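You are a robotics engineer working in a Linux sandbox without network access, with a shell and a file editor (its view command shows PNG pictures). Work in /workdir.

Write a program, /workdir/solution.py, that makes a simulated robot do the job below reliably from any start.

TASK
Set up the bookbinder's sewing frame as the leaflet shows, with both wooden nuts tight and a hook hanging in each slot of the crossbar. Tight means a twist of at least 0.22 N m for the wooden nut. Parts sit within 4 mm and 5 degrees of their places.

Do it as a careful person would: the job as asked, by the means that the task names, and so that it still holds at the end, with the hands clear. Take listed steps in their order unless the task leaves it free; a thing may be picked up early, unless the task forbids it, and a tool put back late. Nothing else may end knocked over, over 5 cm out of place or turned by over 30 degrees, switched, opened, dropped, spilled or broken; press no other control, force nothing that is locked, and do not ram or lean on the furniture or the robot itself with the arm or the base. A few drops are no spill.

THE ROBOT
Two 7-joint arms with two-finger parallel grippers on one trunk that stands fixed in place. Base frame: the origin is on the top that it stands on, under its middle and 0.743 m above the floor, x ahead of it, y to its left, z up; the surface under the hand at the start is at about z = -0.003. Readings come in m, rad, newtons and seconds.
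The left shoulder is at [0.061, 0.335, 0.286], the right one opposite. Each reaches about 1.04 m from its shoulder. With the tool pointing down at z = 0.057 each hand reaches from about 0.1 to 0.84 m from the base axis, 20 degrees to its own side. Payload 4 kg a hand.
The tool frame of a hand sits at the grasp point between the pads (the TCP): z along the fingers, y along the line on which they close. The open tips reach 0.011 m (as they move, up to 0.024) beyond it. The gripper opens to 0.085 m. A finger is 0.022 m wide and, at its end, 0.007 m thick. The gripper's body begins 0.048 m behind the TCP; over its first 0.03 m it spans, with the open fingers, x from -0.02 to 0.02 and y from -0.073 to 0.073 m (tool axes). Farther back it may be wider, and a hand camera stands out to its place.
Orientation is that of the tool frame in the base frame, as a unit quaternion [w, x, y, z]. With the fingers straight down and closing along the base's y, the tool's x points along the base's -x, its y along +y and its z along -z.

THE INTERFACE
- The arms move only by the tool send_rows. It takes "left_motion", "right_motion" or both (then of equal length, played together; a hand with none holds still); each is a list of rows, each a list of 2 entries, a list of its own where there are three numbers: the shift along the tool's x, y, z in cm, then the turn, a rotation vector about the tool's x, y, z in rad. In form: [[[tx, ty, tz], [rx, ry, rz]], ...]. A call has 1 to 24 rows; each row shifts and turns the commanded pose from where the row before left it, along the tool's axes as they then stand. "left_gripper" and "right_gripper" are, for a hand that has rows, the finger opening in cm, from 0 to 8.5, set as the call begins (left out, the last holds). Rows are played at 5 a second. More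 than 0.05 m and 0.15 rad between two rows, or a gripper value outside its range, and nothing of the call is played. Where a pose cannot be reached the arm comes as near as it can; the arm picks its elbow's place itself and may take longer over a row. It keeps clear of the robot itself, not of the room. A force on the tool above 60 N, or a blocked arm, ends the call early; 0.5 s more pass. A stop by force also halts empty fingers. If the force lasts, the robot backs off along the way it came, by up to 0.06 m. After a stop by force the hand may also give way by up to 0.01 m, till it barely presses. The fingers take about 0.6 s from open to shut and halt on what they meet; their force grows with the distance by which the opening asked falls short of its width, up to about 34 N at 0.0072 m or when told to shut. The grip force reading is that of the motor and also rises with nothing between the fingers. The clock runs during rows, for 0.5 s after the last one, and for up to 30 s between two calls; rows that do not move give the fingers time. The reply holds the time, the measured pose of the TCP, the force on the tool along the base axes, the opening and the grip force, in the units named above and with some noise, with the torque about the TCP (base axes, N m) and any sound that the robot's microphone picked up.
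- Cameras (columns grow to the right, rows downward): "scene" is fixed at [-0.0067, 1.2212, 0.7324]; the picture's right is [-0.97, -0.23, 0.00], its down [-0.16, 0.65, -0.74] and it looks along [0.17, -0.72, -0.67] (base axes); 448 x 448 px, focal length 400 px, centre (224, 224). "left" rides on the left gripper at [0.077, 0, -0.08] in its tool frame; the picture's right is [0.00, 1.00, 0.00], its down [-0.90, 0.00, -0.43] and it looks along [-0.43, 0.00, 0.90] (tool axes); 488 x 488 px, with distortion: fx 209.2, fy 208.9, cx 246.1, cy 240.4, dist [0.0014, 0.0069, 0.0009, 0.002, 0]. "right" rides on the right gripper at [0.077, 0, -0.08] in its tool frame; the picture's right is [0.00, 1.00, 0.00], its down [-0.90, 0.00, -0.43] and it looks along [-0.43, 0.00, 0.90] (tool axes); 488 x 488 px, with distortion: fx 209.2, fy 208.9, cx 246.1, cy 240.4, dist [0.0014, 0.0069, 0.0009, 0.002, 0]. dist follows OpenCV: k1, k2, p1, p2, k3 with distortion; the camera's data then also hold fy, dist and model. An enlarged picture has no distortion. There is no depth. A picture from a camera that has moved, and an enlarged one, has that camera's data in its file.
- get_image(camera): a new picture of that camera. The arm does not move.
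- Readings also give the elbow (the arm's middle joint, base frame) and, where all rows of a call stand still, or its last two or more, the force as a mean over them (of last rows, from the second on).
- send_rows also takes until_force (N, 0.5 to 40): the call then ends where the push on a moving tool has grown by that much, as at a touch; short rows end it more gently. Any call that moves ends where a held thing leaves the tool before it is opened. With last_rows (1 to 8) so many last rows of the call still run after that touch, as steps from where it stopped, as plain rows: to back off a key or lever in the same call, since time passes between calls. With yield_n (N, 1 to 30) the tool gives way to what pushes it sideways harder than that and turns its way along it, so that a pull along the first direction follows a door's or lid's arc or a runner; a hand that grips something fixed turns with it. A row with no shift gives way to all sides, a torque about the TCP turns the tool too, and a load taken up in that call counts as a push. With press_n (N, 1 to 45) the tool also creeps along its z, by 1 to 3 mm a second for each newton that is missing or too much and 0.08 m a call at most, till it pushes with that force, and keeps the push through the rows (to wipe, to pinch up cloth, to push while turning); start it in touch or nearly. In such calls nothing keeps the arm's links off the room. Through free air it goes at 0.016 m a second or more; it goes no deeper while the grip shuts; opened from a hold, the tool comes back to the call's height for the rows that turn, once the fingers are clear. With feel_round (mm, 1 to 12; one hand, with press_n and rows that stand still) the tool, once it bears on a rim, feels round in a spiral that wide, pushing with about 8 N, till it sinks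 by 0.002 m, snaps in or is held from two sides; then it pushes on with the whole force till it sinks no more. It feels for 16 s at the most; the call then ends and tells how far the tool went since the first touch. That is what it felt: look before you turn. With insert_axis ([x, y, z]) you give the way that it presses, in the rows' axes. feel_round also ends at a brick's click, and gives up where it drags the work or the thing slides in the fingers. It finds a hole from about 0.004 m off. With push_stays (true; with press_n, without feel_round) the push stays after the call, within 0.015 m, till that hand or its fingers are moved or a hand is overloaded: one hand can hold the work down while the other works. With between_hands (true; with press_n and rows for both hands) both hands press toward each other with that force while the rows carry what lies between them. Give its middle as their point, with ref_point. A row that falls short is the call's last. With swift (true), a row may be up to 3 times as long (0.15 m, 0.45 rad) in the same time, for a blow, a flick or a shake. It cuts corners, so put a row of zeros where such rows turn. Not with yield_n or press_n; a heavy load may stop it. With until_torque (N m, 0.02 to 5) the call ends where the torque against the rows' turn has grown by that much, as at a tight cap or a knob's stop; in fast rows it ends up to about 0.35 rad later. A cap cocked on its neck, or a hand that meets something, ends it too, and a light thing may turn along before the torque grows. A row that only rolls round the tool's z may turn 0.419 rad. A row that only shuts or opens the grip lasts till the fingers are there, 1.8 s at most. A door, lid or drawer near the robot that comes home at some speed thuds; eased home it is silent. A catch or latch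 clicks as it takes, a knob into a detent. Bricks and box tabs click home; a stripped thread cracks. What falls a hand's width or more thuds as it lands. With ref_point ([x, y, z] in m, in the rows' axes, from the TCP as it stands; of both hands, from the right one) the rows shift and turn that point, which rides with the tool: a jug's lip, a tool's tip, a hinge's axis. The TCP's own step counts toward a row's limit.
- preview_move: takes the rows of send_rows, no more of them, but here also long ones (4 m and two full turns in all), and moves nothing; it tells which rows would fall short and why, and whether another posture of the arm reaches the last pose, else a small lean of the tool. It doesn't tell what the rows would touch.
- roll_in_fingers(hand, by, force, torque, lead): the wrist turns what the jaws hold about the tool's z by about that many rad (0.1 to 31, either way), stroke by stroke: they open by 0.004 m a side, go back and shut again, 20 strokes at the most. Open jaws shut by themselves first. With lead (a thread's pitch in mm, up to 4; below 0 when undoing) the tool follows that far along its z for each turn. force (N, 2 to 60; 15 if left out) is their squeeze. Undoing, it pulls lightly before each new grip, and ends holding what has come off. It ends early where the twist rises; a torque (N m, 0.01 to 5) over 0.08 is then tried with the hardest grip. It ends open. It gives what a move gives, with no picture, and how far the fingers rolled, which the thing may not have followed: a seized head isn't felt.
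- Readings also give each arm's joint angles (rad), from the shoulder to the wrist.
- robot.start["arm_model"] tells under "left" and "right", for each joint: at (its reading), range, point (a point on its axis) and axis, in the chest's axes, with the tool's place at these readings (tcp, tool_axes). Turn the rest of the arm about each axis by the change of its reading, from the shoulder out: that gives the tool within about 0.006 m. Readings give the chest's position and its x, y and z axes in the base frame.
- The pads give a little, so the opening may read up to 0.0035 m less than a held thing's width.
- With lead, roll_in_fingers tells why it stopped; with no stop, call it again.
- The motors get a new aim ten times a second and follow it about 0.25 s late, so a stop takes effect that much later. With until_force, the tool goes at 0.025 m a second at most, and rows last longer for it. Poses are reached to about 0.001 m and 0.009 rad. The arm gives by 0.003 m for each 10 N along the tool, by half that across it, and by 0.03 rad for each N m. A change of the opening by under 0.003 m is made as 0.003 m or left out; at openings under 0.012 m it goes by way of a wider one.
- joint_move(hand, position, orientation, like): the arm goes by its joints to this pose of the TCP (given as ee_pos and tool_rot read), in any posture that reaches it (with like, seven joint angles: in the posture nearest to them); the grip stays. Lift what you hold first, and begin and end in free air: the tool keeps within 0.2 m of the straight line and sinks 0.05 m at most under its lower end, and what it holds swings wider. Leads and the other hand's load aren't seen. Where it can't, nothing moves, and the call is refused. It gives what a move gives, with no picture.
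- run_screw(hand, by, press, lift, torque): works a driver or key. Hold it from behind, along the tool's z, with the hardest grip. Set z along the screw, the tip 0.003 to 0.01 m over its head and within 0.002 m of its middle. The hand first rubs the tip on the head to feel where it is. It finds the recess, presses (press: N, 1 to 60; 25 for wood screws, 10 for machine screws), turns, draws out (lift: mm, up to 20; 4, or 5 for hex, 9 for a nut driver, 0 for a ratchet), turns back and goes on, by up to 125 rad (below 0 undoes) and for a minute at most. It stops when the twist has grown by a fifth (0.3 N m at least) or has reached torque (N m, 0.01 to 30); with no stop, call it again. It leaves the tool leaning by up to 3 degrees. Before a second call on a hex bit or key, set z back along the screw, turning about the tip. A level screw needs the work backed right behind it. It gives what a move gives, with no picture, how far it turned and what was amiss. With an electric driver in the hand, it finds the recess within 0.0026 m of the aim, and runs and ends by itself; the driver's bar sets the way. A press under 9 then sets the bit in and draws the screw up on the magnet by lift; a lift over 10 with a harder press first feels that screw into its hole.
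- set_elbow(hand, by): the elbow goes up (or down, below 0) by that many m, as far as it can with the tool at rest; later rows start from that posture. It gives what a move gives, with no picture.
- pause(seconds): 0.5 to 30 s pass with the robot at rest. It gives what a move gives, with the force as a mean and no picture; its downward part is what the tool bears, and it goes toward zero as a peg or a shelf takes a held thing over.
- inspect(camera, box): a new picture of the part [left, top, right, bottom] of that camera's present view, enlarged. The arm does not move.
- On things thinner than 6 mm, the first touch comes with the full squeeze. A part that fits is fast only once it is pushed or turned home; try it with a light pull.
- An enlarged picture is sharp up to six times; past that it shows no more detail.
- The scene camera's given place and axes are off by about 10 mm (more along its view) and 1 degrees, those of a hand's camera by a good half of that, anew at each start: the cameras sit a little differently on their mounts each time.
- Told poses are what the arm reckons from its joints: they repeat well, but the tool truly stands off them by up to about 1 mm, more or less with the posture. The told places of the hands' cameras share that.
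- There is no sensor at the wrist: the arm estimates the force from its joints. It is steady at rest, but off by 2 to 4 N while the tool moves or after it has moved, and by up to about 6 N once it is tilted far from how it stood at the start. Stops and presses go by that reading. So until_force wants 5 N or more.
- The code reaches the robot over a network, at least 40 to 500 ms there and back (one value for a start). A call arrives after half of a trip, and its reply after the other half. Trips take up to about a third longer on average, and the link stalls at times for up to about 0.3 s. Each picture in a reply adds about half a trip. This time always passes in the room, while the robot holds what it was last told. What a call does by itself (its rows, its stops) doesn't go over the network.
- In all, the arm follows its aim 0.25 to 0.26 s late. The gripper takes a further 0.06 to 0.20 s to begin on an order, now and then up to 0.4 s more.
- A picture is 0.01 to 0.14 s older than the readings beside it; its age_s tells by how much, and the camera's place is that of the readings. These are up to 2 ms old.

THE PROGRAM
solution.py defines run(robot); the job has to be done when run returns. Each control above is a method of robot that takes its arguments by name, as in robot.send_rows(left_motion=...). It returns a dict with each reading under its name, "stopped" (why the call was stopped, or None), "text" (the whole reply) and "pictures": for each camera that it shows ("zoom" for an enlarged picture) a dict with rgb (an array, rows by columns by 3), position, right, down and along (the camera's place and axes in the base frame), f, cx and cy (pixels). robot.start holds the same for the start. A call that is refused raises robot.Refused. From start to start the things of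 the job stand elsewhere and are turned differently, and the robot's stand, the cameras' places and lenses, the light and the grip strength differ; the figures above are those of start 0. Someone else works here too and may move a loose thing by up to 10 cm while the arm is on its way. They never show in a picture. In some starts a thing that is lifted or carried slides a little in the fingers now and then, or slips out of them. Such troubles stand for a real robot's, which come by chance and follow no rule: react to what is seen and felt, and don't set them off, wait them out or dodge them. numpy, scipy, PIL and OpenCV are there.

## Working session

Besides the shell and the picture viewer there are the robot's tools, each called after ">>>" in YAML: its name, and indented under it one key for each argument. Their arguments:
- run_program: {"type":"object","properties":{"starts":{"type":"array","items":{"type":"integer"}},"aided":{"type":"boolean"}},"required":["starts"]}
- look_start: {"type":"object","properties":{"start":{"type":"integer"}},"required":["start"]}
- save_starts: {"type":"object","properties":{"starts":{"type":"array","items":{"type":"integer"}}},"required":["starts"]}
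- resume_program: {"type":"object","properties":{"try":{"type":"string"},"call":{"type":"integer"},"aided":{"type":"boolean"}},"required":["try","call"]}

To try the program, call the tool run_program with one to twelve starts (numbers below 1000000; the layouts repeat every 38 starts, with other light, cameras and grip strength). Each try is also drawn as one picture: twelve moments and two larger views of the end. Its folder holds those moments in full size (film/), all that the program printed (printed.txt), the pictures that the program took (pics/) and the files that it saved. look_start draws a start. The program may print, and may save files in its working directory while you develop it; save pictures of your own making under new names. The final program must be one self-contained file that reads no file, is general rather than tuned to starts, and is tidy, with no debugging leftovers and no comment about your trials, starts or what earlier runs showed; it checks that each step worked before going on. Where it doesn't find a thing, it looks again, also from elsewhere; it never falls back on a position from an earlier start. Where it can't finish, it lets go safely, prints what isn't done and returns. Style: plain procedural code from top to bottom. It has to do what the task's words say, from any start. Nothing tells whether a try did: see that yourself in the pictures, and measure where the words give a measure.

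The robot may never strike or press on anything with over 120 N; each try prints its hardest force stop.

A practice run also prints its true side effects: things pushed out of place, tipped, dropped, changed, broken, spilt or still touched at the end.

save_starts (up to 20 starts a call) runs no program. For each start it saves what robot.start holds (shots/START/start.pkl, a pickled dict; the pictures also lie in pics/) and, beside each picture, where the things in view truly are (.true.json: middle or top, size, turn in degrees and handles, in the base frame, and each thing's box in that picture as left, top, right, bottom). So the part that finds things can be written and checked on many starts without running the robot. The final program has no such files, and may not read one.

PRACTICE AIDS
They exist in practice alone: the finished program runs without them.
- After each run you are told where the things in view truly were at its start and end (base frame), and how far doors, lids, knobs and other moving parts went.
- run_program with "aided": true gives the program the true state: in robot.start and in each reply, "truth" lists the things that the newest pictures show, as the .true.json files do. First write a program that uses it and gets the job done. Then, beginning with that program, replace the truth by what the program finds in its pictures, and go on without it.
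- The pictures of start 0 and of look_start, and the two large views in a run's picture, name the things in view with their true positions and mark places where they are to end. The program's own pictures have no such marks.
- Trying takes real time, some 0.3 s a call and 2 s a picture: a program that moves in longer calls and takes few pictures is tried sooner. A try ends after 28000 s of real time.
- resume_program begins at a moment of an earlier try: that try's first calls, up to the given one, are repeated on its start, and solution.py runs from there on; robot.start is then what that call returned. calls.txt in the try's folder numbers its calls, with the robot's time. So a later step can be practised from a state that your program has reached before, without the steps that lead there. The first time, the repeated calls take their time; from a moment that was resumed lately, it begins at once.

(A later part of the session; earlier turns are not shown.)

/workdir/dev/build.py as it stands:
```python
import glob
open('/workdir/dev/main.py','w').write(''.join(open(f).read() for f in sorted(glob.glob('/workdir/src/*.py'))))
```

```bash
cd /workdir && cat dev/lg.sh; for s in 9 15; do echo == $s; grep -E "REL|TROUBLE|held hook|!!" runs/024_start$s/log.txt | cut -c1-170; done
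```

```text
#!/bin/bash
# lg.sh run from to [all]
awk -v a=$2 -v b=$3 '$1>=a && $1<=b' /workdir/runs/$1/log.txt | { [ -n "$4" ] && cat || grep -v "send_"; } | sed -E "s/ moved \[[^]]*\]//; s/stopped in row ([0-9]+) \([a-z ]*\)/stop \1/; s/; the commanded pose.*//; s/([0-9]\.[0-9]{4})[0-9]+/\1/g; s/  +/ /g" | cut -c1-170
== 9
 398.3 held hook sup 0.96 moved [-0.6 -0.  -0.7] at [353. 279. 282.] err [-0.7  0.3 -2.1] yaw -179.9 tilt 0.8/0
 398.3    REL above grip -15 [ 0.1 -1.  84.6] yaw 0.0 tilt 0
 412.9    REL down [  1.5  -1.1 -16.4] yaw -3.0 tilt 0
 414.3    REL open [  1.5  -1.1 -17.4] yaw -3.0 tilt 0
 461.0 held hook sup 0.92 moved [ 0.7  0.2 -0.6] at [396. 327. 281.] err [ 0.9  0.2 -2.6] yaw 0.5 tilt 0.2/0
 480.5 held hook sup 0.81 moved [-0.3 -0.3 -0.3] at [395. 327. 282.] err [-0.2 -0.4 -1.5] yaw -4.6 tilt 0.3/0
 480.5    REL above grip -8 [ 0.2 -0.4 84.9] yaw -2.0 tilt 0
 495.3    REL down [ 1.   0.3 42.9] yaw 5.0 tilt 1
 496.6    REL open [ 1.   0.3 42.9] yaw 5.0 tilt 1
 545.7 held hook sup 0.95 moved [ 0.9  0.5 -1.1] at [438. 375. 281.] err [42.6 47.4 99.1] yaw 176.1 tilt 0.2/0
 565.3 held hook sup 0.95 moved [-0.5 -0.2 -0.2] at [436. 374. 283.] err [ 40.8  45.8 100.7] yaw -10.3 tilt 0.2/0
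 565.3    REL above grip -9 [-61.8   0.2 -17.7] yaw 4.0 tilt 0
 580.0    REL down [-61.8   0.2 -17.7] yaw 4.0 tilt 0
 581.3    REL open [-61.8   0.2 -17.7] yaw 4.0 tilt 0
 626.0 held hook sup 0.93 moved [ 0.4  0.7 -2. ] at [353. 279. 280.] err [ 0.3  0.3 -1.9] yaw -0.5 tilt 0.9/0
 646.2 held hook sup 0.95 moved [-0.3 -0.2  0. ] at [353. 279. 283.] err [-0.5 -1.3 -2.3] yaw 0.1 tilt 0.5/1
 646.2    REL above grip 19 [-0.1 -0.1 84.7] yaw 0.0 tilt 1
 660.9    REL down [  1.5   1.2 -17.3] yaw 1.0 tilt 1
 662.1    REL open [  1.5   1.2 -18.3] yaw 1.0 tilt 0
 700.7 held hook sup 0.95 moved [-0.1 -0.2 -0.4] at [395. 327. 283.] err [-0.8 -0.8 -1.4] yaw -0.6 tilt 0.7/0
 700.7    REL above grip 12 [ 1.3 -0.4 84.4] yaw 4.0 tilt 0
 715.4    REL down [ 1.3 -0.4 44.4] yaw 0.0 tilt 1
 716.6    REL open [ 1.3 -0.4 44.4] yaw 0.0 tilt 1
 764.1 held hook sup 0.99 moved [ 0.5  0.4 -1. ] at [437. 376. 281.] err [ 0.4 -0.5 99.2] yaw 0.7 tilt 0.3/0
 764.1    REL above grip 173 [  2.3   0.7 -19. ] yaw 6.0 tilt 0
 778.5    REL down [  2.3   0.7 -19. ] yaw 6.0 tilt 0
 779.7    REL open [  2.3   0.7 -19. ] yaw 6.0 tilt 0
 821.3 held hook sup 0.92 moved [ 0.2 -0.1 -0.9] at [352. 278. 283.] err [ 0.3 -0.4 -2. ] yaw 179.3 tilt 2.2/0
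 841.2 held hook sup 0.98 moved [-0.6 -0.6 -0.7] at [353. 278. 282.] err [-1.3 -1.3 -3.1] yaw -178.3 tilt 1.9/2
 841.2    REL above grip -17 [-1.  -0.6 84.4] yaw 0.0 tilt 2
 855.6    REL down [  1.9   0.6 -18.6] yaw -2.0 tilt 0
 856.8    REL open [  1.9   0.6 -18.6] yaw -2.0 tilt 0
 904.6 held hook sup 0.95 moved [ 0.5 -0.2 -1.3] at [396. 327. 282.] err [ 0.5 -0.5 -2.7] yaw 0.3 tilt 1.0/0
 904.6    REL above grip 165 [ 0.4  0.6 85.5] yaw 0.0 tilt 0
 918.9    REL down [ 0.4  0.6 39.5] yaw 0.0 tilt 1
 920.3    REL open [ 0.4  0.6 39.5] yaw 0.0 tilt 1
 959.0 held hook sup 0.98 moved [ 0.6  0.1 -1.3] at [437. 375. 281.] err [ 2.2  1.4 98.9] yaw -2.4 tilt 1.2/0
 959.0    REL above grip 167 [ -1.    0.3 -17.8] yaw 0.0 tilt 0
 973.4    REL down [ -1.    0.3 -17.8] yaw 0.0 tilt 0
 974.7    REL open [ -1.    0.3 -17.8] yaw 0.0 tilt 0
1015.6 held hook sup 0.93 moved [ 0.1  0.4 -0.8] at [353. 279. 282.] err [ 0.6  0.  -2.2] yaw 179.9 tilt 1.3/0
1015.6    REL above grip -164 [-1.4 -0.1 83.9] yaw -1.0 tilt 0
1030.4    REL down [  0.8   0.5 -17.1] yaw 0.0 tilt 1
1031.5    REL open [  0.   -0.2 -18.1] yaw 1.0 tilt 0
1070.6 held hook sup 0.94 moved [ 0.4  0.2 -1.3] at [395. 327. 282.] err [ 0.8  0.5 -2.1] yaw 2.7 tilt 0.3/0
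1070.6    REL above grip 164 [-1.1 -0.3 84.5] yaw -2.0 tilt 0
1085.4    REL down [-1.1 -0.3 39.5] yaw -3.0 tilt 1
1086.7    REL open [-1.1 -0.3 39.5] yaw -3.0 tilt 1
1126.5 held hook sup 0.92 moved [ 0.6  0.8 -1.1] at [437. 377. 281.] err [ 2.2  1.7 99.4] yaw 0.1 tilt 0.1/0
1126.5    REL above grip -166 [ -0.5   0.4 -17.5] yaw 1.0 tilt 0
1141.3    REL down [ -0.5   0.4 -17.5] yaw 1.0 tilt 0
1142.5    REL open [ -0.5   0.4 -17.5] yaw 1.0 tilt 0
== 15
 419.8 held hook sup 0.90 moved [ 0.8 -0.4  0. ] at [224. -67. 301.] err [ 2.  -0.6 -0.3] yaw -174.9 tilt 2.2/0
 419.8    REL above grip -172 [-1.6  0.3 86.8] yaw 2.0 tilt 0
 434.8    REL down [ -0.6   0.3 -20.2] yaw -5.0 tilt 2
 435.9    REL open [  0.5   1.2 -21.2] yaw -5.0 tilt 0
 516.5 held hook sup 0.86 moved [ 0.6 -0.1 -1. ] at [292. -65. 299.] err [ 1.4  0.5 -0.5] yaw 1.4 tilt 1.1/0
 516.5    REL above grip -166 [ 0.  -0.5 85.5] yaw 0.0 tilt 0
 531.6    REL down [ -1.   -0.5 -18.5] yaw -1.0 tilt 1
 532.9    REL open [ -1.   -0.5 -20.5] yaw 0.0 tilt 0
 582.2 held hook sup 0.92 moved [ 0.6 -0.2  0.4] at [360. -63. 299.] err [ 1.   0.5 -0. ] yaw -175.0 tilt 2.6/0
 582.2    REL above grip -177 [ 1.8 -0.7 84. ] yaw -8.0 tilt 0
 597.1    REL down [ -1.2   0.4 -21. ] yaw -5.0 tilt 2
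 598.5    REL open [ -0.2   0.4 -22. ] yaw -6.0 tilt 0
 646.6 held hook sup 0.88 moved [-0.5  0.1  0.4] at [220. -66. 301.] err [-0.9  0.3 -0.4] yaw -179.7 tilt 0.4/0
 646.6    REL above grip 20 [-3.1 -1.  86.7] yaw -5.0 tilt 0
 661.3    REL down [  0.9  -0.1 -21.3] yaw 0.0 tilt 0
 662.6    REL open [  0.9  -0.1 -21.3] yaw 0.0 tilt 0
 717.4 held hook sup 0.83 moved [ 0.7 -0.4  0.2] at [293. -65. 300.] err [ 1.4 -0.6  0. ] yaw -2.1 tilt 2.6/0
 717.4    REL above grip 179 [ 1.2  0.8 86.1] yaw 3.0 tilt 0
 732.2    REL down [ -0.8   0.8 -19.9] yaw 3.0 tilt 3
 733.5    REL open [  0.2   0.8 -20.9] yaw 3.0 tilt 0
 772.6 held hook sup 0.84 moved [ 0.6 -0.1  0.5] at [360. -64. 300.] err [ 0.6 -0.9  0.7] yaw -1.0 tilt 2.1/0
 792.6 held hook sup 0.83 moved [-0.2  0.3 -0.6] at [358. -64. 299.] err [-0.4  0.5 -0. ] yaw 179.2 tilt 2.3/2
 812.3 held hook sup 0.88 moved [ 0.5 -0.1 -0.3] at [360. -63. 300.] err [ 2.1 -0.8 -0.3] yaw 2.7 tilt 3.2/0
 832.1 held hook sup 0.89 moved [ 0.2  0.  -0.4] at [358. -64. 300.] err [-0.2  0.6 -0.2] yaw -178.0 tilt 2.8/3
 851.9 held hook sup 0.89 moved [0.4 0.1 0.1] at [359. -63. 299.] err [ 2.5  0.1 -0.7] yaw 3.2 tilt 2.5/0
 851.9 !! put_down the hook does not go in
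 851.9 TROUBLE the hook does not go in
 875.7 held hook sup 0.89 moved [ 0.4  0.  -0.8] at [359. -63. 299.] err [-1.   0.8 -0.8] yaw 0.4 tilt 2.9/2
 875.7    REL above grip 9 [ 1.  -1.1 85.5] yaw -3.0 tilt 2
 890.1    REL down [  0.   -0.1 -21.5] yaw 0.0 tilt 0
 891.3    REL open [  0.   -0.1 -21.5] yaw -1.0 tilt 0
 937.6 held hook sup 0.86 moved [ 0.1 -0.3  0.3] at [223. -66. 300.] err [ 0.  -0.5  0.1] yaw 0.4 tilt 0.8/0
 957.2 held hook sup 0.90 moved [-0.1  0.1 -0.2] at [223. -66. 300.] err [-0.5  0.4 -0.4] yaw 0.0 tilt 1.0/1
 957.2    REL above grip -16 [-0.4 -0.6 85.3] yaw 0.0 tilt 1
 972.0    REL down [  0.6  -0.6 -20.7] yaw 0.0 tilt 0
 973.1    REL open [  0.6  -0.6 -21.7] yaw -1.0 tilt 0
1012.3 held hook sup 0.90 moved [-0.   0.5  0. ] at [293. -64. 300.] err [-0.3  1.  -0.5] yaw 0.2 tilt 0.1/0
1012.3    REL above grip -33 [ 1.7 -0.9 86.8] yaw 3.0 tilt 0
1027.1    REL down [  0.7   0.1 -20.2] yaw 0.0 tilt 0
1028.2    REL open [  0.7   0.1 -21.2] yaw 0.0 tilt 0
1070.3 held hook sup 0.89 moved [-0.2  0.3  0.4] at [359. -64. 300.] err [-0.8  0.3  0. ] yaw -3.4 tilt 0.2/0
1070.3    REL above grip 4 [ 1.7 -0.9 84.7] yaw -1.0 tilt 0
1085.2    REL down [ -0.3   1.2 -21.3] yaw 4.0 tilt 0
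1086.3    REL open [ -0.3   1.2 -22.3] yaw 4.0 tilt 0
1134.0 held hook sup 0.83 moved [ 0.3 -0.5  0.5] at [223. -66. 301.] err [ 0.9 -0.7  0.5] yaw -0.9 tilt 2.0/0
1134.0    REL above grip 167 [-2.  1. 86.] yaw -1.0 tilt 0
1149.0    REL down [ -1.  -0. -20.] yaw 1.0 tilt 2
1150.3    REL open [  0.   -0.1 -21. ] yaw 0.0 tilt 0
1190.8 held hook sup 0.88 moved [ 0.5 -0.4  0.9] at [294. -65. 300.] err [ 1.6 -0.3  1. ] yaw -2.3 tilt 2.6/0
1190.8    REL above grip -178 [ 1.7 -0.4 83.9] yaw 0.0 tilt 0
1206.4    REL down [ -1.3   2.7 -21.1] yaw 2.0 tilt 2
1207.8    REL open [ -1.3   1.7 -22.1] yaw 2.0 tilt 0
1261.2 held hook sup 0.94 moved [-0.4  0.2  0.6] at [358. -63. 301.] err [-0.3 -0.  -0.7] yaw -0.3 tilt 0.5/0
1261.2    REL above grip -34 [-0.6 -0.7 88.4] yaw 4.0 tilt 0
1276.2    REL down [  0.4  -0.7 -19.6] yaw 0.0 tilt 0
1277.4    REL open [  0.4  -0.7 -20.6] yaw 0.0 tilt 0
```

```bash
cd /workdir && for s in 18 19; do echo == $s; grep -vE "^ *[0-9.]+    (send|joint)" runs/024_start$s/log.txt | cut -c1-170 | head -150; done | head -190
```

```text
== 18
   0.0 > survey
 150.1 stock scale 0.9360 table -1.3 bed at [362. 370.  15.] err [ 1.  -1.4 -0.4] yaw 0.3 tilt 0.0/0
 150.1   found crossbar at [437. 598.   7.] err [ 1.2 -1.  -0.6] yaw 0.2 tilt 0.0/0
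 150.1   found upright at [433. 714.  98.] err [ 1.3 -1.2  0.3] yaw -14.0 tilt 0.0/0
 150.1   found upright at [132. 702.  98.] err [ 0.6 -0.7 -0.3] yaw 15.0 tilt 0.0/0
 150.1   found nut at [ 90. 618.  10.] err [0.7 1.3 0.4] yaw 0.0 tilt 0.0/0
 150.1   found nut at [148. 428.  11.] err [ 0.4 -1.   0.5] yaw 0.0 tilt 0.0/0
 150.1   found hook at [196.  93.  52.] err [ 0.8 -1.1 -0.1] yaw -0.1 tilt 0.0/0
 150.1   found hook at [198.  42.  51.] err [ 0.3 -0.2 -0.6] yaw -0.1 tilt 0.0/0
 150.1   found hook at [202.  -9.  52.] err [ 0.7 -0.4 -0.1] yaw 0.4 tilt 0.0/0
 150.1 > pick_up upright upright
 191.2 rest upright sup 0.80 moved [-0.4  0.6 -0.4] at [131. 703.  97.] err [ 0.2 -0.2 -0.7] yaw -0.6 tilt 0.0/0
 199.0 rest upright sup 0.90 moved [-0.4  0.2  0. ] at [131. 703.  97.] err [-0.2  0.  -0.7] yaw 0.1 tilt 0.0/0
 204.1 < pick_up left tilt -26
 204.1 > put_down left upright
 213.1 held upright sup 0.85 moved [-0.4 -0.4 -0.6] at [376. 503. 180.] err [ 0.5 -1.1 -0. ] yaw 0.4 tilt 0.1/0
 213.1 base bed sup 0.93 moved [ 0.2  0.4 -0.6] at [362. 370.  14.] err [ 1.1 -0.9 -1. ] yaw 0.1 tilt 0.0/0
 228.3 < lower short -0.6
 239.1 rest upright sup 0.86 moved [-0.3  0.2 -0.5] at [378. 504. 105.] err [-0.1 -0.2 -0.2] yaw 0.1 tilt 0.0/0
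 239.1 > pick_up upright upright
 248.1 rest upright sup 0.85 moved [-0.5  0.7 -0.4] at [433. 714.  98.] err [ 0.8 -0.5 -0.1] yaw -0.1 tilt 0.0/0
 255.7 rest upright sup 0.84 moved [-0.1  0.1  0. ] at [433. 715.  98.] err [ 0.7 -0.5 -0.1] yaw -0.2 tilt 0.0/0
 259.5 !! pick_up the upright slipped out of the fingers
 259.5 TROUBLE the upright slipped out of the fingers
 263.6 > survey  
 293.4 stock scale 0.9360 table -1.3 bed at [362. 370.  14.] err [ 1.1 -0.9 -1. ] yaw 0.1 tilt 0.0/0
 293.4   found upright at [ 366. -218.   14.] err [ -11.9 -721.7  -91.1] yaw -11.8 tilt 90.0/0
 293.4 > pick_up upright upright
 324.3 rest upright sup 0.32 moved [1.8 2.8 0.8] at [ 367. -215.   15.] err [ -11.  -718.9  -90.3] yaw -12.3 tilt 90.0/0
 324.3 !! pick_up the upright is not where it was
 324.3 TROUBLE the upright is not where it was
 330.0 > survey  
 369.6 stock scale 0.9360 table -1.3 bed at [362. 370.  14.] err [ 1.1 -0.9 -1. ] yaw 0.1 tilt 0.0/0
 369.6   found upright at [ 295. -163.   13.] err [ -82.8 -667.   -91.8] yaw -12.0 tilt 90.0/0
 369.6 > pick_up upright upright
 395.1 rest upright sup 0.41 moved [-5.4  0.3  0.2] at [ 292. -163.   13.] err [ -86.4 -666.7  -91.7] yaw -13.0 tilt 90.0/0
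 395.1 !! pick_up the upright is not where it was
 395.1 TROUBLE the upright is not where it was
 400.7 > survey  
 438.0 stock scale 0.9360 table -1.3 bed at [362. 370.  14.] err [ 1.1 -0.9 -1. ] yaw 0.1 tilt 0.0/0
 438.0   found upright at [487. 572.  13.] err [108.8  67.9 -92.1] yaw -5.0 tilt 90.0/0
 438.0 TROUBLE no grasp takes the upright to its place
 451.5 > pick_up hook hook
 475.5 rest hook sup 0.92 moved [-0.3  0.3 -0.3] at [195.  93.  52.] err [ 0.5 -0.8 -0.4] yaw 0.5 tilt 0.0/0
 483.0 rest hook sup 0.96 moved [0.  0.2 0. ] at [196.  93.  52.] err [ 0.5 -0.6 -0.4] yaw 0.4 tilt 0.0/0
 487.6 < pick_up left tilt -9
 487.6 > put_down left hook
 505.2 held hook sup 0.89 moved [ 0.5 -0.6 -1.3] at [380. 589.  96.] err [ 1.8 -0.5  0.7] yaw -33.7 tilt 2.9/0
 505.2 base crossbar sup 0.90 moved [-0.2  0.2  1.2] at [437. 598.   9.] err [ 1.  -0.8  0.7] yaw 0.1 tilt 0.0/0
 517.0 held hook sup 0.91 moved [-0.4 -0.1 -0.2] at [377. 591.  99.] err [ 0.3 -0.8  0.5] yaw -1.6 tilt 2.0/3
 517.0 base crossbar sup 0.90 moved [ 0.3 -0.2 -0.4] at [437. 598.   8.] err [ 1.4 -0.9  0.3] yaw 0.0 tilt 0.0/0
 537.2 held hook sup 0.90 moved [-0.8  0.  -0.6] at [377. 591.  98.] err [-0.6  0.4 -0.5] yaw 0.3 tilt 0.9/1
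 537.2 base crossbar sup 0.90 moved [-0.5  0.1  0.6] at [437. 598.   9.] err [ 0.9 -0.8  0.9] yaw 0.0 tilt 0.0/0
 537.2    REL above grip -33 [-0.4  0.  79.8] yaw 1.0 tilt 1
 563.7 < lower short 29.6
 563.7    REL down [-1.5 -0.8 11.8] yaw -1.0 tilt 1
 572.7 held hook sup 0.90 moved [-0.1  0.1 -0.3] at [378. 591.  99.] err [ 0.4 -0.1 -1.1] yaw 0.0 tilt 1.7/1
 572.7 base crossbar sup 0.91 moved [ 0.3 -1.  -0.3] at [437. 597.   9.] err [ 1.1 -0.7  0.5] yaw -0.2 tilt 0.0/0
 590.8 held hook sup 0.89 moved [ 0.5 -0.4  0.3] at [380. 589.  99.] err [ 2.5 -1.2 -0. ] yaw 0.0 tilt 2.2/0
 590.8 base crossbar sup 0.92 moved [0.1 0.1 0.3] at [437. 597.   9.] err [ 1.3 -0.6  0.9] yaw -0.2 tilt 0.0/0
 590.8 !! put_down the hook does not go in
 590.8 TROUBLE the hook does not go in
 597.5    REL open [ -1.8   0.9 110.8] yaw 0.0 tilt 0
 597.5 > put_down left hook
 612.7 held hook sup 0.89 moved [-0.4  0.1 -1. ] at [379. 589.  98.] err [-1.4  0.4 -1.3] yaw -0.5 tilt 0.1/2
 612.7 base crossbar sup 0.88 moved [-0.1 -0.3 -0.3] at [437. 597.   9.] err [ 1.2 -0.9  0.6] yaw -0.2 tilt 0.0/0
 631.1 held hook sup 0.87 moved [-0.6  0.3  1.1] at [378. 589.  99.] err [ 1.6 -0.8 -0. ] yaw -0.3 tilt 1.3/2
 631.1 base crossbar sup 0.92 moved [ 0.2 -0.1 -0.4] at [437. 597.   8.] err [ 1.4 -0.9  0.1] yaw -0.2 tilt 0.0/0
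 649.7 held hook sup 0.90 moved [-0.4  0.1 -0.6] at [379. 589.  97.] err [-1.2  0.  -0.8] yaw 0.3 tilt 0.5/1
 649.7 base crossbar sup 0.92 moved [-0.8  0.1 -0.2] at [437. 597.   8.] err [ 0.6 -0.8 -0.1] yaw -0.2 tilt 0.0/0
 649.7    REL above grip -34 [ 1.8 -0.4 80.7] yaw 0.0 tilt 1
 676.5 < lower short 31.0
 676.5    REL down [-0.4 -1.1 12.7] yaw -1.0 tilt 0
 685.5 held hook sup 0.90 moved [-0.1 -0.1 -1.3] at [378. 589.  97.] err [-1.3  0.3 -1.5] yaw 0.0 tilt 0.4/0
 685.5 base crossbar sup 0.92 moved [ 0.3 -1.1  0.3] at [437. 596.   8.] err [0.9 0.1 0.2] yaw -0.3 tilt 0.0/0
 685.5    REL above grip -34 [ 0.7  1.8 80.4] yaw -1.0 tilt 0
 712.5 < lower short 28.9
 712.5    REL down [-0.6 -0.1 12.4] yaw 0.0 tilt 0
 721.5 held hook sup 0.89 moved [-0.1  0.3  0. ] at [378. 588.  98.] err [-1.6  0.9 -1.2] yaw -0.5 tilt 0.2/0
 721.5 base crossbar sup 0.91 moved [ 0.1 -0.5  0.2] at [437. 596.   8.] err [ 1.  -0.5  0.4] yaw 0.3 tilt 0.0/0
 721.5 !! put_down the hook does not go in
 721.5 TROUBLE the hook does not go in
 728.3    REL open [  0.3   1.  142.3] yaw 0.0 tilt 0
 728.3 > pick_up hook hook
 745.3 rest hook sup 0.86 moved [-0.3  0.3  0.7] at [198.  42.  52.] err [0.1 0.1 0.1] yaw 0.7 tilt 0.0/0
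 752.9 rest hook sup 0.96 moved [ 0.2 -0.   0. ] at [198.  42.  52.] err [0.2 0.1 0.1] yaw 0.3 tilt 0.0/0
 757.8 < pick_up left tilt -26
 757.8 > put_down left hook
 773.3 held hook sup 0.96 moved [-0.3  0.3 -2.1] at [437. 596.  96.] err [-0.3 -0.2  0. ] yaw -0.1 tilt 0.1/0
 773.3 base crossbar sup 0.92 moved [-0.4 -0.1 -0.4] at [437. 595.   8.] err [ 0.7 -0.5 -0.1] yaw 0.3 tilt 0.0/0
 773.3 REFUSED joint_move it found no way there; nothing moved [-0.401, 0.75, 0.003, 1.391, 0.316, 1.346, 0.637] [-0.95, 0.5, 0.0, 1.61, -0.53, 1.0, -1.52]
 792.1 held hook sup 0.91 moved [ 0.3 -0.4  0.1] at [437. 595.  98.] err [ 2.1 -1.6 -0.2] yaw -0.6 tilt 1.3/0
 792.1 base crossbar sup 0.91 moved [-0.2 -0.3  0.6] at [437. 595.   9.] err [ 0.5 -0.8  0.5] yaw 0.3 tilt 0.0/0
 792.1    REL above grip 146 [-1.2  2.  80.1] yaw 1.0 tilt 0
 818.7 < lower short 29.7
 818.7    REL down [-5.3  1.7 12.1] yaw 0.0 tilt 5
 827.8 held hook sup 0.93 moved [-1.3  0.3  0.3] at [434. 596.  99.] err [ 0.7 -0.9 -0.4] yaw -0.7 tilt 4.9/5
 827.8 base crossbar sup 0.91 moved [-5.   0.6  0.3] at [431. 596.   9.] err [ 0.5 -0.2  0.8] yaw -0.4 tilt 0.0/0
 827.8    REL above grip 145 [ 1.7  0.9 80.8] yaw 0.0 tilt 5
 855.1 < lower short 29.8
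 855.1    REL down [-3.4  0.8 11.8] yaw 0.0 tilt 3
 864.3 held hook sup 0.95 moved [0.  0.1 0.5] at [431. 596.  99.] err [ 2.  -1.   0.5] yaw -0.4 tilt 0.7/3
 864.3 base crossbar sup 0.87 moved [-2.8 -0.1 -0.5] at [429. 596.   8.] err [-0.3 -0.3  0.3] yaw 0.1 tilt 0.0/0
 864.3    REL above grip 144 [ 0.5  1.2 81.4] yaw 1.0 tilt 3
 891.7 < lower short 30.2
 891.7    REL down [-5.4  2.3 12.4] yaw 1.0 tilt 6
 900.9 held hook sup 0.95 moved [-1.   0.3  0.3] at [426. 596.  98.] err [ 1.3 -0.8 -0.1] yaw -1.0 tilt 4.7/6
 900.9 base crossbar sup 0.92 moved [-5.8  1.2  0.3] at [423. 597.   9.] err [-0.1 -0.1  0.6] yaw -0.1 tilt 0.0/0
 900.9    REL above grip 142 [ 2.1 -0.2 80. ] yaw 1.0 tilt 6
 927.8 < lower short 29.0
 927.8    REL down [-5.6  2.1 12. ] yaw 1.0 tilt 8
 929.5 !! put_down the hook does not go in
 929.5 TROUBLE the hook does not go in
 932.6    REL open [-5.5  3.1 84. ] yaw 2.0 tilt 7
 932.6 > put_down left hook
 940.0 held hook sup 0.93 moved [-1.1  0.9 -1.5] at [420. 599.  97.] err [ 0.8 -0.1  0.6] yaw -1.3 tilt 6.2/7
 940.0 base crossbar sup 0.91 moved [-7.5  1.7  0. ] at [415. 599.   9.] err [-0.6 -0.4  0.6] yaw 0.4 tilt 0.0/0
 940.0    REL above grip 139 [ 3.6 -0.2 78. ] yaw 2.0 tilt 7
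 966.9 < lower short 29.7
 966.9    REL down [-5.2  1.4 12. ] yaw 1.0 tilt 9
 976.0 held hook sup 0.81 moved [-3.8  1.4  0.3] at [408. 601.  99.] err [-3.4  1.4  0.3] yaw -0.3 tilt 12.5/8
 976.0 base crossbar sup 0.81 moved [-7.3  1.8 -0.4] at [408. 600.   8.] err [ 0.1 -0.6  0.3] yaw -0.3 tilt 0.0/0
 987.4 held hook sup 0.75 moved [ 1.7 -0.9  0.8] at [411. 599.  99.] err [-0.5 -0.3  1. ] yaw -1.8 tilt 4.9/4
 987.4 base crossbar sup 0.87 moved [-0.4  0.5  0.5] at [408. 601.   9.] err [-0.3 -0.1  0.7] yaw -0.4 tilt 0.0/0
 987.4    REL above grip 136 [ 3.9 -2.7 79.9] yaw 1.0 tilt 4
1015.9 < lower short 29.9
1015.9    REL down [-3.6  0.8 11.9] yaw 1.0 tilt 7
1025.2 held hook sup 0.77 moved [-1.7  0.2  0.1] at [404. 602.  99.] err [-0.7 -0.4  0.6] yaw -1.2 tilt 5.1/7
1025.2 base crossbar sup 0.82 moved [-4.9  2.8  1.1] at [403. 604.  10.] err [-0.2  0.7  1.8] yaw 0.2 tilt 0.0/0
1025.2    REL above grip 132 [ 1.8 -2.1 78.8] yaw 2.0 tilt 7
1052.7 < lower short 27.6
1052.7    REL down [-4.5  2.2  9.8] yaw 2.0 tilt 10
1054.4 !! put_down the hook cannot reach its place as it is held
1054.4 TROUBLE the hook cannot reach its place as it is held
1057.4    REL open [-4.5  2.2 86.8] yaw 2.0 tilt 11
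1057.4 > pick_up hook hook
1075.3 rest hook sup 0.84 moved [-1.  -0.1 -0.1] at [201. -10.  52.] err [-0.3 -0.6 -0.2] yaw 0.7 tilt 0.0/0
1090.4 rest hook sup 0.84 moved [ 0.4  0.1 -0. ] at [201. -10.  52.] err [ 0.1 -0.5 -0.2] yaw 0.3 tilt 0.0/0
1104.5 rest hook sup 0.86 moved [ 0.9 -0.5  2. ] at [202. -10.  54.] err [ 1.  -1.   1.8] yaw 0.2 tilt 0.0/0
1112.4 rest hook sup 0.74 moved [-0.7 -0.1  0. ] at [201. -10.  54.] err [ 0.3 -1.1  1.8] yaw 0.2 tilt 0.0/0
1117.0 < pick_up left tilt 26
1117.0 > put_down left hook
1123.3 !! put_down the hook slipped out of the fingers
1123.3 TROUBLE the hook slipped out of the fingers
1127.4 > pick_up hook hook
1137.5 rest hook sup 0.17 moved [-6.6  0.5  2.1] at [186.  30.  55.] err [ 8.6 21.3 43.5] yaw 65.1 tilt 18.0/82
1137.5 !! pick_up the hook is not where it was
1137.5 TROUBLE the hook is not where it was
Traceback (most recent call last):
  File "/workdir/dev/wrap.py", line 73, in go
== 19
   0.0 > survey
 156.9 stock scale 0.9468 table -9.2 bed at [358. 407.   7.] err [ 0.4 -1.   0.9] yaw 0.3 tilt 0.0/0
 156.9   found crossbar at [460. 642.  -0.] err [-0.5 -0.7  0.8] yaw 0.3 tilt 0.0/0
 156.9   found upright at [330. 929.  90.] err [ 1.1 -1.   0.3] yaw -26.0 tilt 0.0/0
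 156.9   found upright at [150. 546.  90.] err [-0.2 -0.6  0.4] yaw -14.0 tilt 0.0/0
 156.9   found nut at [203. 764.   3.] err [1.2 0.3 0.7] yaw 0.1 tilt 0.0/0
 156.9   found nut at [261. 691.   3.] err [-0.1 -2.   1.4] yaw -0.0 tilt 0.0/0
 156.9   found hook at [145. 133.  44.] err [-1.5 -0.2  1. ] yaw 1.4 tilt 0.0/0
 156.9   found hook at [153. 184.  45.] err [-1.  -0.2  1.6] yaw -2.6 tilt 0.0/0
 156.9   found hook at [161. 236.  44.] err [-1.8 -0.2  0.8] yaw 2.3 tilt 0.0/0
 156.9 > pick_up upright upright
 197.8 rest upright sup 0.81 moved [-0.5  0.7 -0.6] at [330. 930.  90.] err [ 0.6 -0.3 -0.3] yaw 0.7 tilt 0.0/0
 206.0 rest upright sup 0.82 moved [ 0.1 -0.2  0. ] at [330. 929.  90.] err [ 0.7 -0.6 -0.3] yaw 0.4 tilt 0.0/0
 211.4 < pick_up left tilt -26
 211.4 > put_down left upright
 215.5 !! put_down the upright slipped out of the fingers
 215.5 TROUBLE the upright slipped out of the fingers
 219.8 > survey  
 247.3 stock scale 0.9468 table -9.2 bed at [358. 407.   7.] err [ 0.4 -1.   0.9] yaw 0.3 tilt 0.0/0
 247.3   found upright at [205. 863.   5.] err [-0.5  0.1 -1.3] yaw -0.5 tilt 90.0/90
 247.3 > pick_up upright upright
 267.9 rest upright sup 0.87 moved [-0.4  0.6 -0.8] at [149. 547.  90.] err [-0.6  0.1 -0.4] yaw 0.2 tilt 0.0/0
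 276.6 rest upright sup 0.88 moved [ 0.  -0.3  0. ] at [149. 547.  90.] err [-0.5 -0.2 -0.4] yaw 0.7 tilt 0.0/0
 281.8 < pick_up left tilt -26
 281.8 > put_down left upright
 293.2 held upright sup 0.88 moved [-0.2  0.2 -0.2] at [326. 275. 174.] err [ 0.3 -0.3 -0.2] yaw 0.4 tilt 0.1/0
 293.2 base bed sup 0.86 moved [ 0.1  0.7 -0.3] at [359. 408.   7.] err [ 0.6 -0.3  0.6] yaw 0.3 tilt 0.0/0
 308.9 < lower short -2.0
 320.5 rest upright sup 0.83 moved [-0.7  0.2 -1.6] at [326. 276.  97.] err [ 0.7 -0.2 -0.7] yaw 0.3 tilt 0.0/0
 320.5 > pick_up upright upright
 334.6 rest upright sup 0.87 moved [ 0.2 -0.5  0.4] at [205. 863.   5.] err [-0.4 -0.5 -1. ] yaw -0.4 tilt 90.0/90
 334.6 !! pick_up no grasp takes the upright to its place
 334.6 TROUBLE no grasp takes the upright to its place
 339.9 TROUBLE no grasp takes the upright to its place
 344.6 TROUBLE no grasp takes the upright to its place
 349.3 TROUBLE no grasp takes the upright to its place
 353.9 TROUBLE no grasp takes the upright to its place
 358.6 > pick_up hook hook
```

```bash
cd /workdir && cat dev/off.py dev/scan2.py dev/scan4.py dev/v.py dev/t4.py
```

```text
import sys,os; sys.path.insert(0,'/workdir/dev'); os.system('python /workdir/dev/build.py')
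import main as M, pickle, numpy as np, time, cv2, glob
from mont import mont
from truth import things
np.set_printoptions(precision=4,suppress=True,linewidth=200,legacy='1.25')
j=M.job
def load(run,n=''):
    d=pickle.load(open(f'/workdir/runs/{run}/survey{n}.pkl','rb')); j.snapshot=d
    class R: start=d['reading']
    M.begin(R); j.mount=d['mount']; j.votes=d['votes'] if 'depths' in d else []; j.cloud=d['cloud']; j.known_free=d['known_free']
    for hand,data,reading in d['raw']:
        j.reading=reading; p=M.new_picture(hand,data); p.rgb=data['rgb']
        if 'depths' in d: p.depth=d['depths'][len(j.pictures)]; j.pictures.append(p)
        else: M.add_to_map(p)
    if 'depths' not in d:
        d['depths']=[p.depth for p in j.pictures]; d['votes']=j.votes; pickle.dump(d,open(f'/workdir/runs/{run}/survey.pkl','wb'))
    j.reading=d['reading']; M.rebuild_map()
    T=list(d['truth']); i=int(run.split('start')[1])%38
    for t in things(i if i!=9 else 47):
        if not any(t['name']==u['name'] and np.allclose(t['centre'][:2],u['centre'][:2],atol=.004) for u in T): T.append(t)
    return T
def topview(T=(),k=2):
    X=j.cloud; H=np.full((220,140),-1.,np.float32); i=np.round((X[:,1]+1)/.01).astype(int); c=np.round((X[:,0]+.3)/.01).astype(int); ok=(i>=0)&(c>=0)&(i<220)&(c<140)
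    np.maximum.at(H,(i[ok],c[ok]),X[ok,2]); v=cv2.applyColorMap(np.clip((H+.05)*255/.35,0,255).astype(np.uint8),cv2.COLORMAP_TURBO)[...,::-1]*(H>-.5)[...,None]
    G=M.grid(np.arange(220)*.01-1,np.arange(140)*.01-.3)[:,::-1]; out=((G@j.room[:,:2].T+j.room[:,2]).max(1)>0).reshape(220,140); v[out&(H<-.5)]=70
    v=cv2.resize(v.astype(np.uint8),None,fx=k,fy=k,interpolation=0); px=lambda p:(int((p[0]+.305)*100*k),int((p[1]+1.005)*100*k))
    for t in T:
        if t['name'] in('wooden nut','frame upright','crossbar','tape hook'): cv2.circle(v,px(t['centre']),4,(255,255,255))
    for p in j.pictures: cv2.circle(v,px(p.pose[:3,3]),1,(255,0,255),-1)
    return np.ascontiguousarray(v[::-1])
RUNS=sorted([f.split('/')[3] for f in glob.glob('/workdir/runs/014_*/survey.pkl')],key=lambda r:int(r.split('start')[1]))

NAME={'bed':'sewing frame bed','upright':'frame upright','crossbar':'crossbar','nut':'wooden nut','hook':'tape hook'}
def truepose(kind,t,s):
    c=np.array(t['centre']); T=M.shift(*c)@M.turn('z',np.radians(t['yaw']))
    if kind=='upright' and t['tilt']>45: T=T@M.turn('x',-np.pi/2)
    return T@M.shift(*(np.array({'bed':(0,.049,.017),'upright':(0,0,-.1065),'crossbar':(0,0,-.01),'nut':(0,0,-.0125),'hook':(0,0,.0193)}[kind])*s))
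def tscale(T): b=[t for t in T if t['name']=='sewing frame bed'][0]; return b['size'][0]/.34,b['foot_top_z'][0]

def recs(run): return [r for f in sorted(glob.glob(f'/workdir/runs/{run}/fits*.pkl')) for r in pickle.load(open(f,'rb'))]
def setup(r):
    class R: start=r['pictures'][0][2]
    M.begin(R); j.mount=r['mount']; j.scale=r['scale']; j.table=r['table']; j.parts=[M.new_part(k,p) for k,p in r['others']]; pics=[]
    for h,d,rd in r['pictures']:
        j.reading=rd; p=M.new_picture(h,d); p.rgb=d['rgb']; pics.append(p)
    for h,(k,ih,P) in r.get('held',{}).items():
        q=[q for q in j.parts if q.kind==k and np.allclose(q.pose,P)][0]; q.in_hand=ih; j.held[h]=q
    if r['tag']=='held':
        for p in pics: p.pose=pics[-1].tool@np.linalg.inv(p.tool)@p.pose; p.tool=pics[-1].tool
    return M.new_part(r['kind'],r['before']),pics
def true_of(r):
    ts=[t for t in r['truth'] if t['name']==NAME[r['kind']]]
    return min((truepose(r['kind'],t,r['scale']) for t in ts),key=lambda P:np.linalg.norm(P[:3,3]-r['after'][:3,3])) if ts else None
def draw(p,part,names,k=1.5,crop=None):
    im=cv2.resize(p.rgb,None,fx=k,fy=k,interpolation=cv2.INTER_CUBIC); E=np.vstack([M.EDGES[n] for n in names]); X=M.outline(p,part.pose,E)[0]; seen=M.in_sight(p,part,X)
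    for u,s in zip((M.project(p,X)+.5)*k-.5,seen):
        if s: cv2.circle(im,(int(u[0]*16),int(u[1]*16)),18,(0,255,255),-1,cv2.LINE_AA,4)
    return im
from off import *
def allrecs(pat,kind,tags=('rest','held','base'),minsup=0.4):
    for d in sorted(glob.glob('/workdir/runs/'+pat)):
        run=d.split('/')[-1]
        for r in recs(run):
            if r['kind']==kind and r['tag'] in tags and r['support']>minsup and true_of(r) is not None and np.linalg.norm(true_of(r)[:3,3]-r['after'][:3,3])<.005: r['run']=run; yield r
def yawerr(P,T,sym): return (np.degrees(np.arctan2(P[1,0],P[0,0])-np.arctan2(T[1,0],T[0,0]))+sym/2)%sym-sym/2
if __name__=='__main__':
    R=[r for r in allrecs('020_*','upright') if r['tag']=='held' or r['after'][2,3]<r['table']+.004]
    out={}
    for r in R:
        part,pics=setup(r); T=true_of(r)
        for w in (.0095,.0097,.0099,.0100,.0101,.0103):
          for z in (0,.001):
            M.EDGES['tenon']=np.vstack([M.oblong(w,w,z)]+[M.line((x,y,0),(x,y,.02)) for x,y in M.grid([-w,w],[-w,w])]); M.SOLIDS['upright'][0]=(z,M.TENON,w,w)
            part.pose=r['after']@M.turn('z',-np.radians(yawerr(r['after'],T,90)))
            s=M.fit(part,pics,[.001,.001,0,0,0,0,.05,0],(.002,.001,.0007),['tenon']); out.setdefault((w,z),[]).append((s,yawerr(part.pose,T,90)))
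    for k,v in out.items(): v=np.array(v); print(k,len(v),v[:,0].mean().round(3),np.abs(v[:,1]).mean().round(2),np.abs(v[:,1]).max().round(2))
from scan2 import *
from main import oblong,ring,rod,line
def opt(R,kind,build,x0,steps,leeway,names,rounds=2):
    S=[]
    def score(x,show=False):
        build(*x); v=[]
        for r in R:
            if 'pp' not in r: r['pp']=setup(r); r['st']=(j.parts,j.held)
            part,pics=r['pp']; j.scale=r['scale']; j.parts,j.held=r['st']; T=true_of(r); part.pose=T.copy()
            s=M.fit(part,pics,leeway,(.003,.002,.001,.0007),names); v.append((s,*((part.pose-T)[:3,3]*1000),yawerr(part.pose,T,180)))
        v=np.array(v)
        if show: print(v.round(2))
        return v[:,0].mean()
    x=np.array(x0,float); best=score(x)
    for _ in range(rounds):
        for i in range(len(x)):
            for d in (1,-1):
                while True:
                    y=x.copy(); y[i]+=d*steps[i]; s=score(y)
                    if s>best: x,best=y,s
                    else: break
        print(x,best)
    score(x,True)
if __name__=='__main__':
    R=list(allrecs('021_*','hook',minsup=.3)); print([(t['size'],t['foot_top_z'],r['scale'].round(3)) for r in R[::3] for t in r['truth'] if t['name'] in('tape hook','hook stand')][::2])
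    def build(r0,z0,r1,rt,zt,w,zr):
        M.EDGES['hook']=np.vstack([ring(r0,z0),ring(rt,zt),rod(r1,0,.015)]); M.SOLIDS['hook']=[(z0,.015,min(r0,r1),0),(.015,zt,rt,0)]
        M.EDGES['rail']=np.vstack([line((-.035,y,zr),(.035,y,zr)) for y in (-w,w)])
    opt(R,'hook',build,[.0095,.001,.0095,.0087,.016,.015,-.001],[.0002,.0005,.0002,.0002,.0005,.0002,.0005],[.003,.003,.0005,0,0,.05,0,0],['hook','rail'])
"""v.py run tag:kind:index[:pic,pic] ... : overlays of recorded fits"""
from off import *
R=recs(sys.argv[1]); ims=[]
for a in sys.argv[2:]:
    a=a.split(':'); r=[r for r in R if r['tag']==a[0] and r['kind']==a[1]][int(a[2])]; part,pics=setup(r); part.pose=r['after']
    names=[part.kind]+{'upright':['tenon'],'hook':['shank','bow']}.get(part.kind,[])
    ims+=[draw(pics[int(k)],part,names,1) for k in (a[3].split(',') if len(a)>3 else range(len(pics)))]
mont(ims,'/tmp/a.png',min(4,len(ims)))
from off import *
for r in RUNS[int(sys.argv[1])::2]:
    T=load(r); s,tab=tscale(T); t=time.time()
    sup=M.find_bed() if len(sys.argv)>2 else (setattr(j,'scale',s),setattr(j,'table',tab),setattr(j,'bed',M.new_part('bed',np.eye(4))),0)[-1]; q=truepose('bed',[t for t in T if t['name']==NAME['bed']][0],s)
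    out=['bed %.2f'%sup+' [%.0f %.0f %.0f]'%tuple((j.bed.pose-q)[:3,3]*1000)+' s%.3f tab %.1f (%.0fs)'%(j.scale/s,(j.table-tab)*1000,time.time()-t)]
    M.rebuild_map()
    for kind,n in (('crossbar',1),('nut',2),('hook',3),('upright',2)):
        t=time.time(); tr=[truepose(kind,t,s) for t in T if t['name']==NAME[kind]]; o=[]; seen=[]
        for m,p in M.candidates(kind,n+4):
            c=M.part_balls(p)[:,:3]
            if any(np.linalg.norm(c[:,None]-d,axis=-1).min()<.02 for d in seen): continue
            seen.append(c); q=min(tr,key=lambda q:np.linalg.norm(p.pose[:3,3]-q[:3,3])); e=(p.pose-q)[:3,3]*1000
            o.append('%.2f'%m+('L' if not M.stands(p.pose) else '')+('[%.0f %.0f %.0f]'%tuple(e) if np.linalg.norm(e)<25 else '(%.2f %.2f)'%tuple(p.pose[:2,3])))
        if kind=='crossbar': M.register(M.candidates(kind,2)[0][1])
        out.append(kind+' '+' '.join(o[:n+2])+' (%.0fs)'%(time.time()-t))
    print(r[4:],'\n   '.join([' | '.join(out[:3]),' | '.join(out[3:])]),flush=True)
```

```bash
cd /workdir && df -h . | tail -1; du -sh runs | tail -1; ls runs | tr '\n' ' '; dev/lg.sh 024_start18 255 264 a; dev/lg.sh 024_start19 206 220 a;  dev/lg.sh 024_start18 1112 1128 a; dev/lg.sh 024_start19 358 530
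```

```text
/dev/vda        252G  5.5G   76G   7% /
3.9G	runs
014_start13 014_start14 014_start17 014_start2 014_start24 014_start26 014_start3 014_start36 014_start4 014_start5 014_start7 014_start8 018_start0 018_start10 018_start4 018_start6 020_start0 020_start1 020_start2 020_start3 020_start5 020_start6 021_start0 021_start11 021_start7 021_start8 022_start12 022_start15 022_start16 022_start7 022_start9 023_start0 024_start15 024_start18 024_start19 024_start20 024_start21 024_start22 024_start25 024_start27 024_start9  255.7 rest upright sup 0.84 at [433. 715. 98.] err [ 0.7 -0.5 -0.1] yaw -0.2 tilt 0.0/0
 257.9 send_ l {'left_gripper': 0} p [0.4312, 0.7202, 0.193] F [1.3, 0.5, 0.9] M [0.13, 0.27, 0.03] w 0.0127 
 259.5 send_ l {} p [0.4314, 0.7209, 0.239] F [0.7, -1.1, 1.3] M [0.2, 0.11, 0.02] w 0.0 stop 6: the held thing left the tool
 259.5 !! pick_up the upright slipped out of the fingers
 259.5 TROUBLE the upright slipped out of the fingers
 261.9 send_ l {'left_gripper': 8.5} p [0.4314, 0.7209, 0.2388] F [0.9, -0.4, 0.8] M [0.11, 0.13, 0.02] w 0.0852 
 263.6 send_ r {'right_gripper': 8.5} p [0.3301, -0.4602, 0.4197] F [1.9, 0.2, -0.2] M [0.03, 0.1, -0.07] w 0.0852 
 263.6 > survey 
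 206.0 rest upright sup 0.82 at [330. 929. 90.] err [ 0.7 -0.6 -0.3] yaw 0.4 tilt 0.0/0
 208.7 send_ l {'left_gripper': 0} p [0.3328, 0.9258, 0.1861] F [-1.0, 0.1, 1.8] M [-0.09, -0.14, 0.03] w 0.0125 
 211.4 < pick_up left tilt -26
 211.4 > put_down left upright
 215.5 joint l {} p [0.2571, 0.7465, 0.3444] F [-1.4, 0.7, 2.7] M [-0.22, -0.2, -0.23] w 0.0 stopped (left hand): the held thing left the tool
 215.5 !! put_down the upright slipped out of the fingers
 215.5 TROUBLE the upright slipped out of the fingers
 218.0 send_ l {'left_gripper': 8.5} p [0.2574, 0.7472, 0.3434] F [0.3, 1.5, -0.3] M [-0.12, 0.21, -0.11] w 0.085 
 219.8 send_ r {'right_gripper': 8.5} p [0.3566, -0.3745, 0.4198] F [0.0, -0.3, 0.1] M [0.16, 0.0, 0.01] w 0.085 
 219.8 > survey 
1112.4 rest hook sup 0.74 at [201. -10. 54.] err [ 0.3 -1.1 1.8] yaw 0.2 tilt 0.0/0
1114.3 send_ l {'left_gripper': 0} p [0.203, -0.0041, 0.101] F [0.3, 1.1, 0.1] M [-0.08, 0.0, 0.05] w 0.0175 
1117.0 < pick_up left tilt 26
1117.0 > put_down left hook
1123.3 joint l {} p [0.2879, 0.0686, 0.2096] F [-0.2, -2.4, 0.1] M [0.33, -0.01, -0.1] w 0.0 stopped (left hand): the held thing left the tool
1123.3 !! put_down the hook slipped out of the fingers
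1123.3 TROUBLE the hook slipped out of the fingers
1125.6 send_ l {'left_gripper': 8.5} p [0.2877, 0.0685, 0.2096] F [-0.2, -2.4, 0.0] M [0.34, -0.01, -0.11] w 0.0852 
1127.4 send_ r {'right_gripper': 8.5} p [0.0364, -0.6292, 0.42] F [1.7, -0.6, -0.8] M [0.14, 0.08, -0.09] w 0.0852 
1127.4 > pick_up hook hook
 358.6 > pick_up hook hook
 373.1 rest hook sup 0.91 at [146. 133. 42.] err [ 0.3 0.5 -0.5] yaw -0.4 tilt 0.0/0
 380.8 rest hook sup 0.93 at [146. 134. 42.] err [ 0.3 0.7 -0.5] yaw -0.3 tilt 0.0/0
 385.7 < pick_up left tilt -9
 385.7 > put_down left hook
 402.3 held hook sup 0.84 at [403. 649. 90.] err [ 2.6 -0.8 -0.2] yaw -6.5 tilt 4.3/1
 402.3 base crossbar sup 0.90 at [461. 642. -2.] err [ 0.6 -0.5 -0.5] yaw 0.3 tilt 0.0/0
 402.3 REL above grip 175 [-1.4 0.4 82.1] yaw 12.0 tilt 1
 430.2 < lower short 31.2
 430.2 REL down [-5.4 -0. 14.1] yaw 1.0 tilt 7
 439.8 held hook sup 0.89 at [398. 650. 90.] err [ 0.6 -0.1 0. ] yaw -0.0 tilt 6.7/7
 439.8 base crossbar sup 0.37 at [454. 642. -2.] err [ 0.3 -7.1 -0.8] yaw -5.7 tilt 0.0/0
 439.8 !! put_down the crossbar is not where it was
 439.8 TROUBLE the crossbar is not where it was
 446.7 REL open [-4.4 0.1 82.1] yaw 1.0 tilt 7
 446.7 > put_down left hook
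 454.8 held hook sup 0.94 at [402. 649. 89.] err [ 0.5 -0.5 -0.1] yaw 1.4 tilt 0.9/1
 454.8 base crossbar sup 0.45 at [454. 648. -1.] err [-0.5 -1.2 0.1] yaw -4.9 tilt 0.0/0
 454.8 !! put_down the crossbar is not where it was
 454.8 TROUBLE the crossbar is not where it was
 461.4 > pick_up hook hook
 475.9 rest hook sup 0.92 at [155. 184. 44.] err [0.9 0.2 0.7] yaw -0.4 tilt 0.0/0
 493.8 rest hook sup 0.72 at [154. 184. 43.] err [0.1 0.3 0. ] yaw -1.0 tilt 0.0/0
 501.7 rest hook sup 1.00 at [154. 184. 43.] err [-0.7 0.2 0. ] yaw 0.5 tilt 0.0/0
 506.7 < pick_up left tilt 34
 506.7 > put_down left hook
 519.3 !! put_down the hook slipped out of the fingers
 519.3 TROUBLE the hook slipped out of the fingers
 523.8 end; real 837 s, cpu 182 s
```

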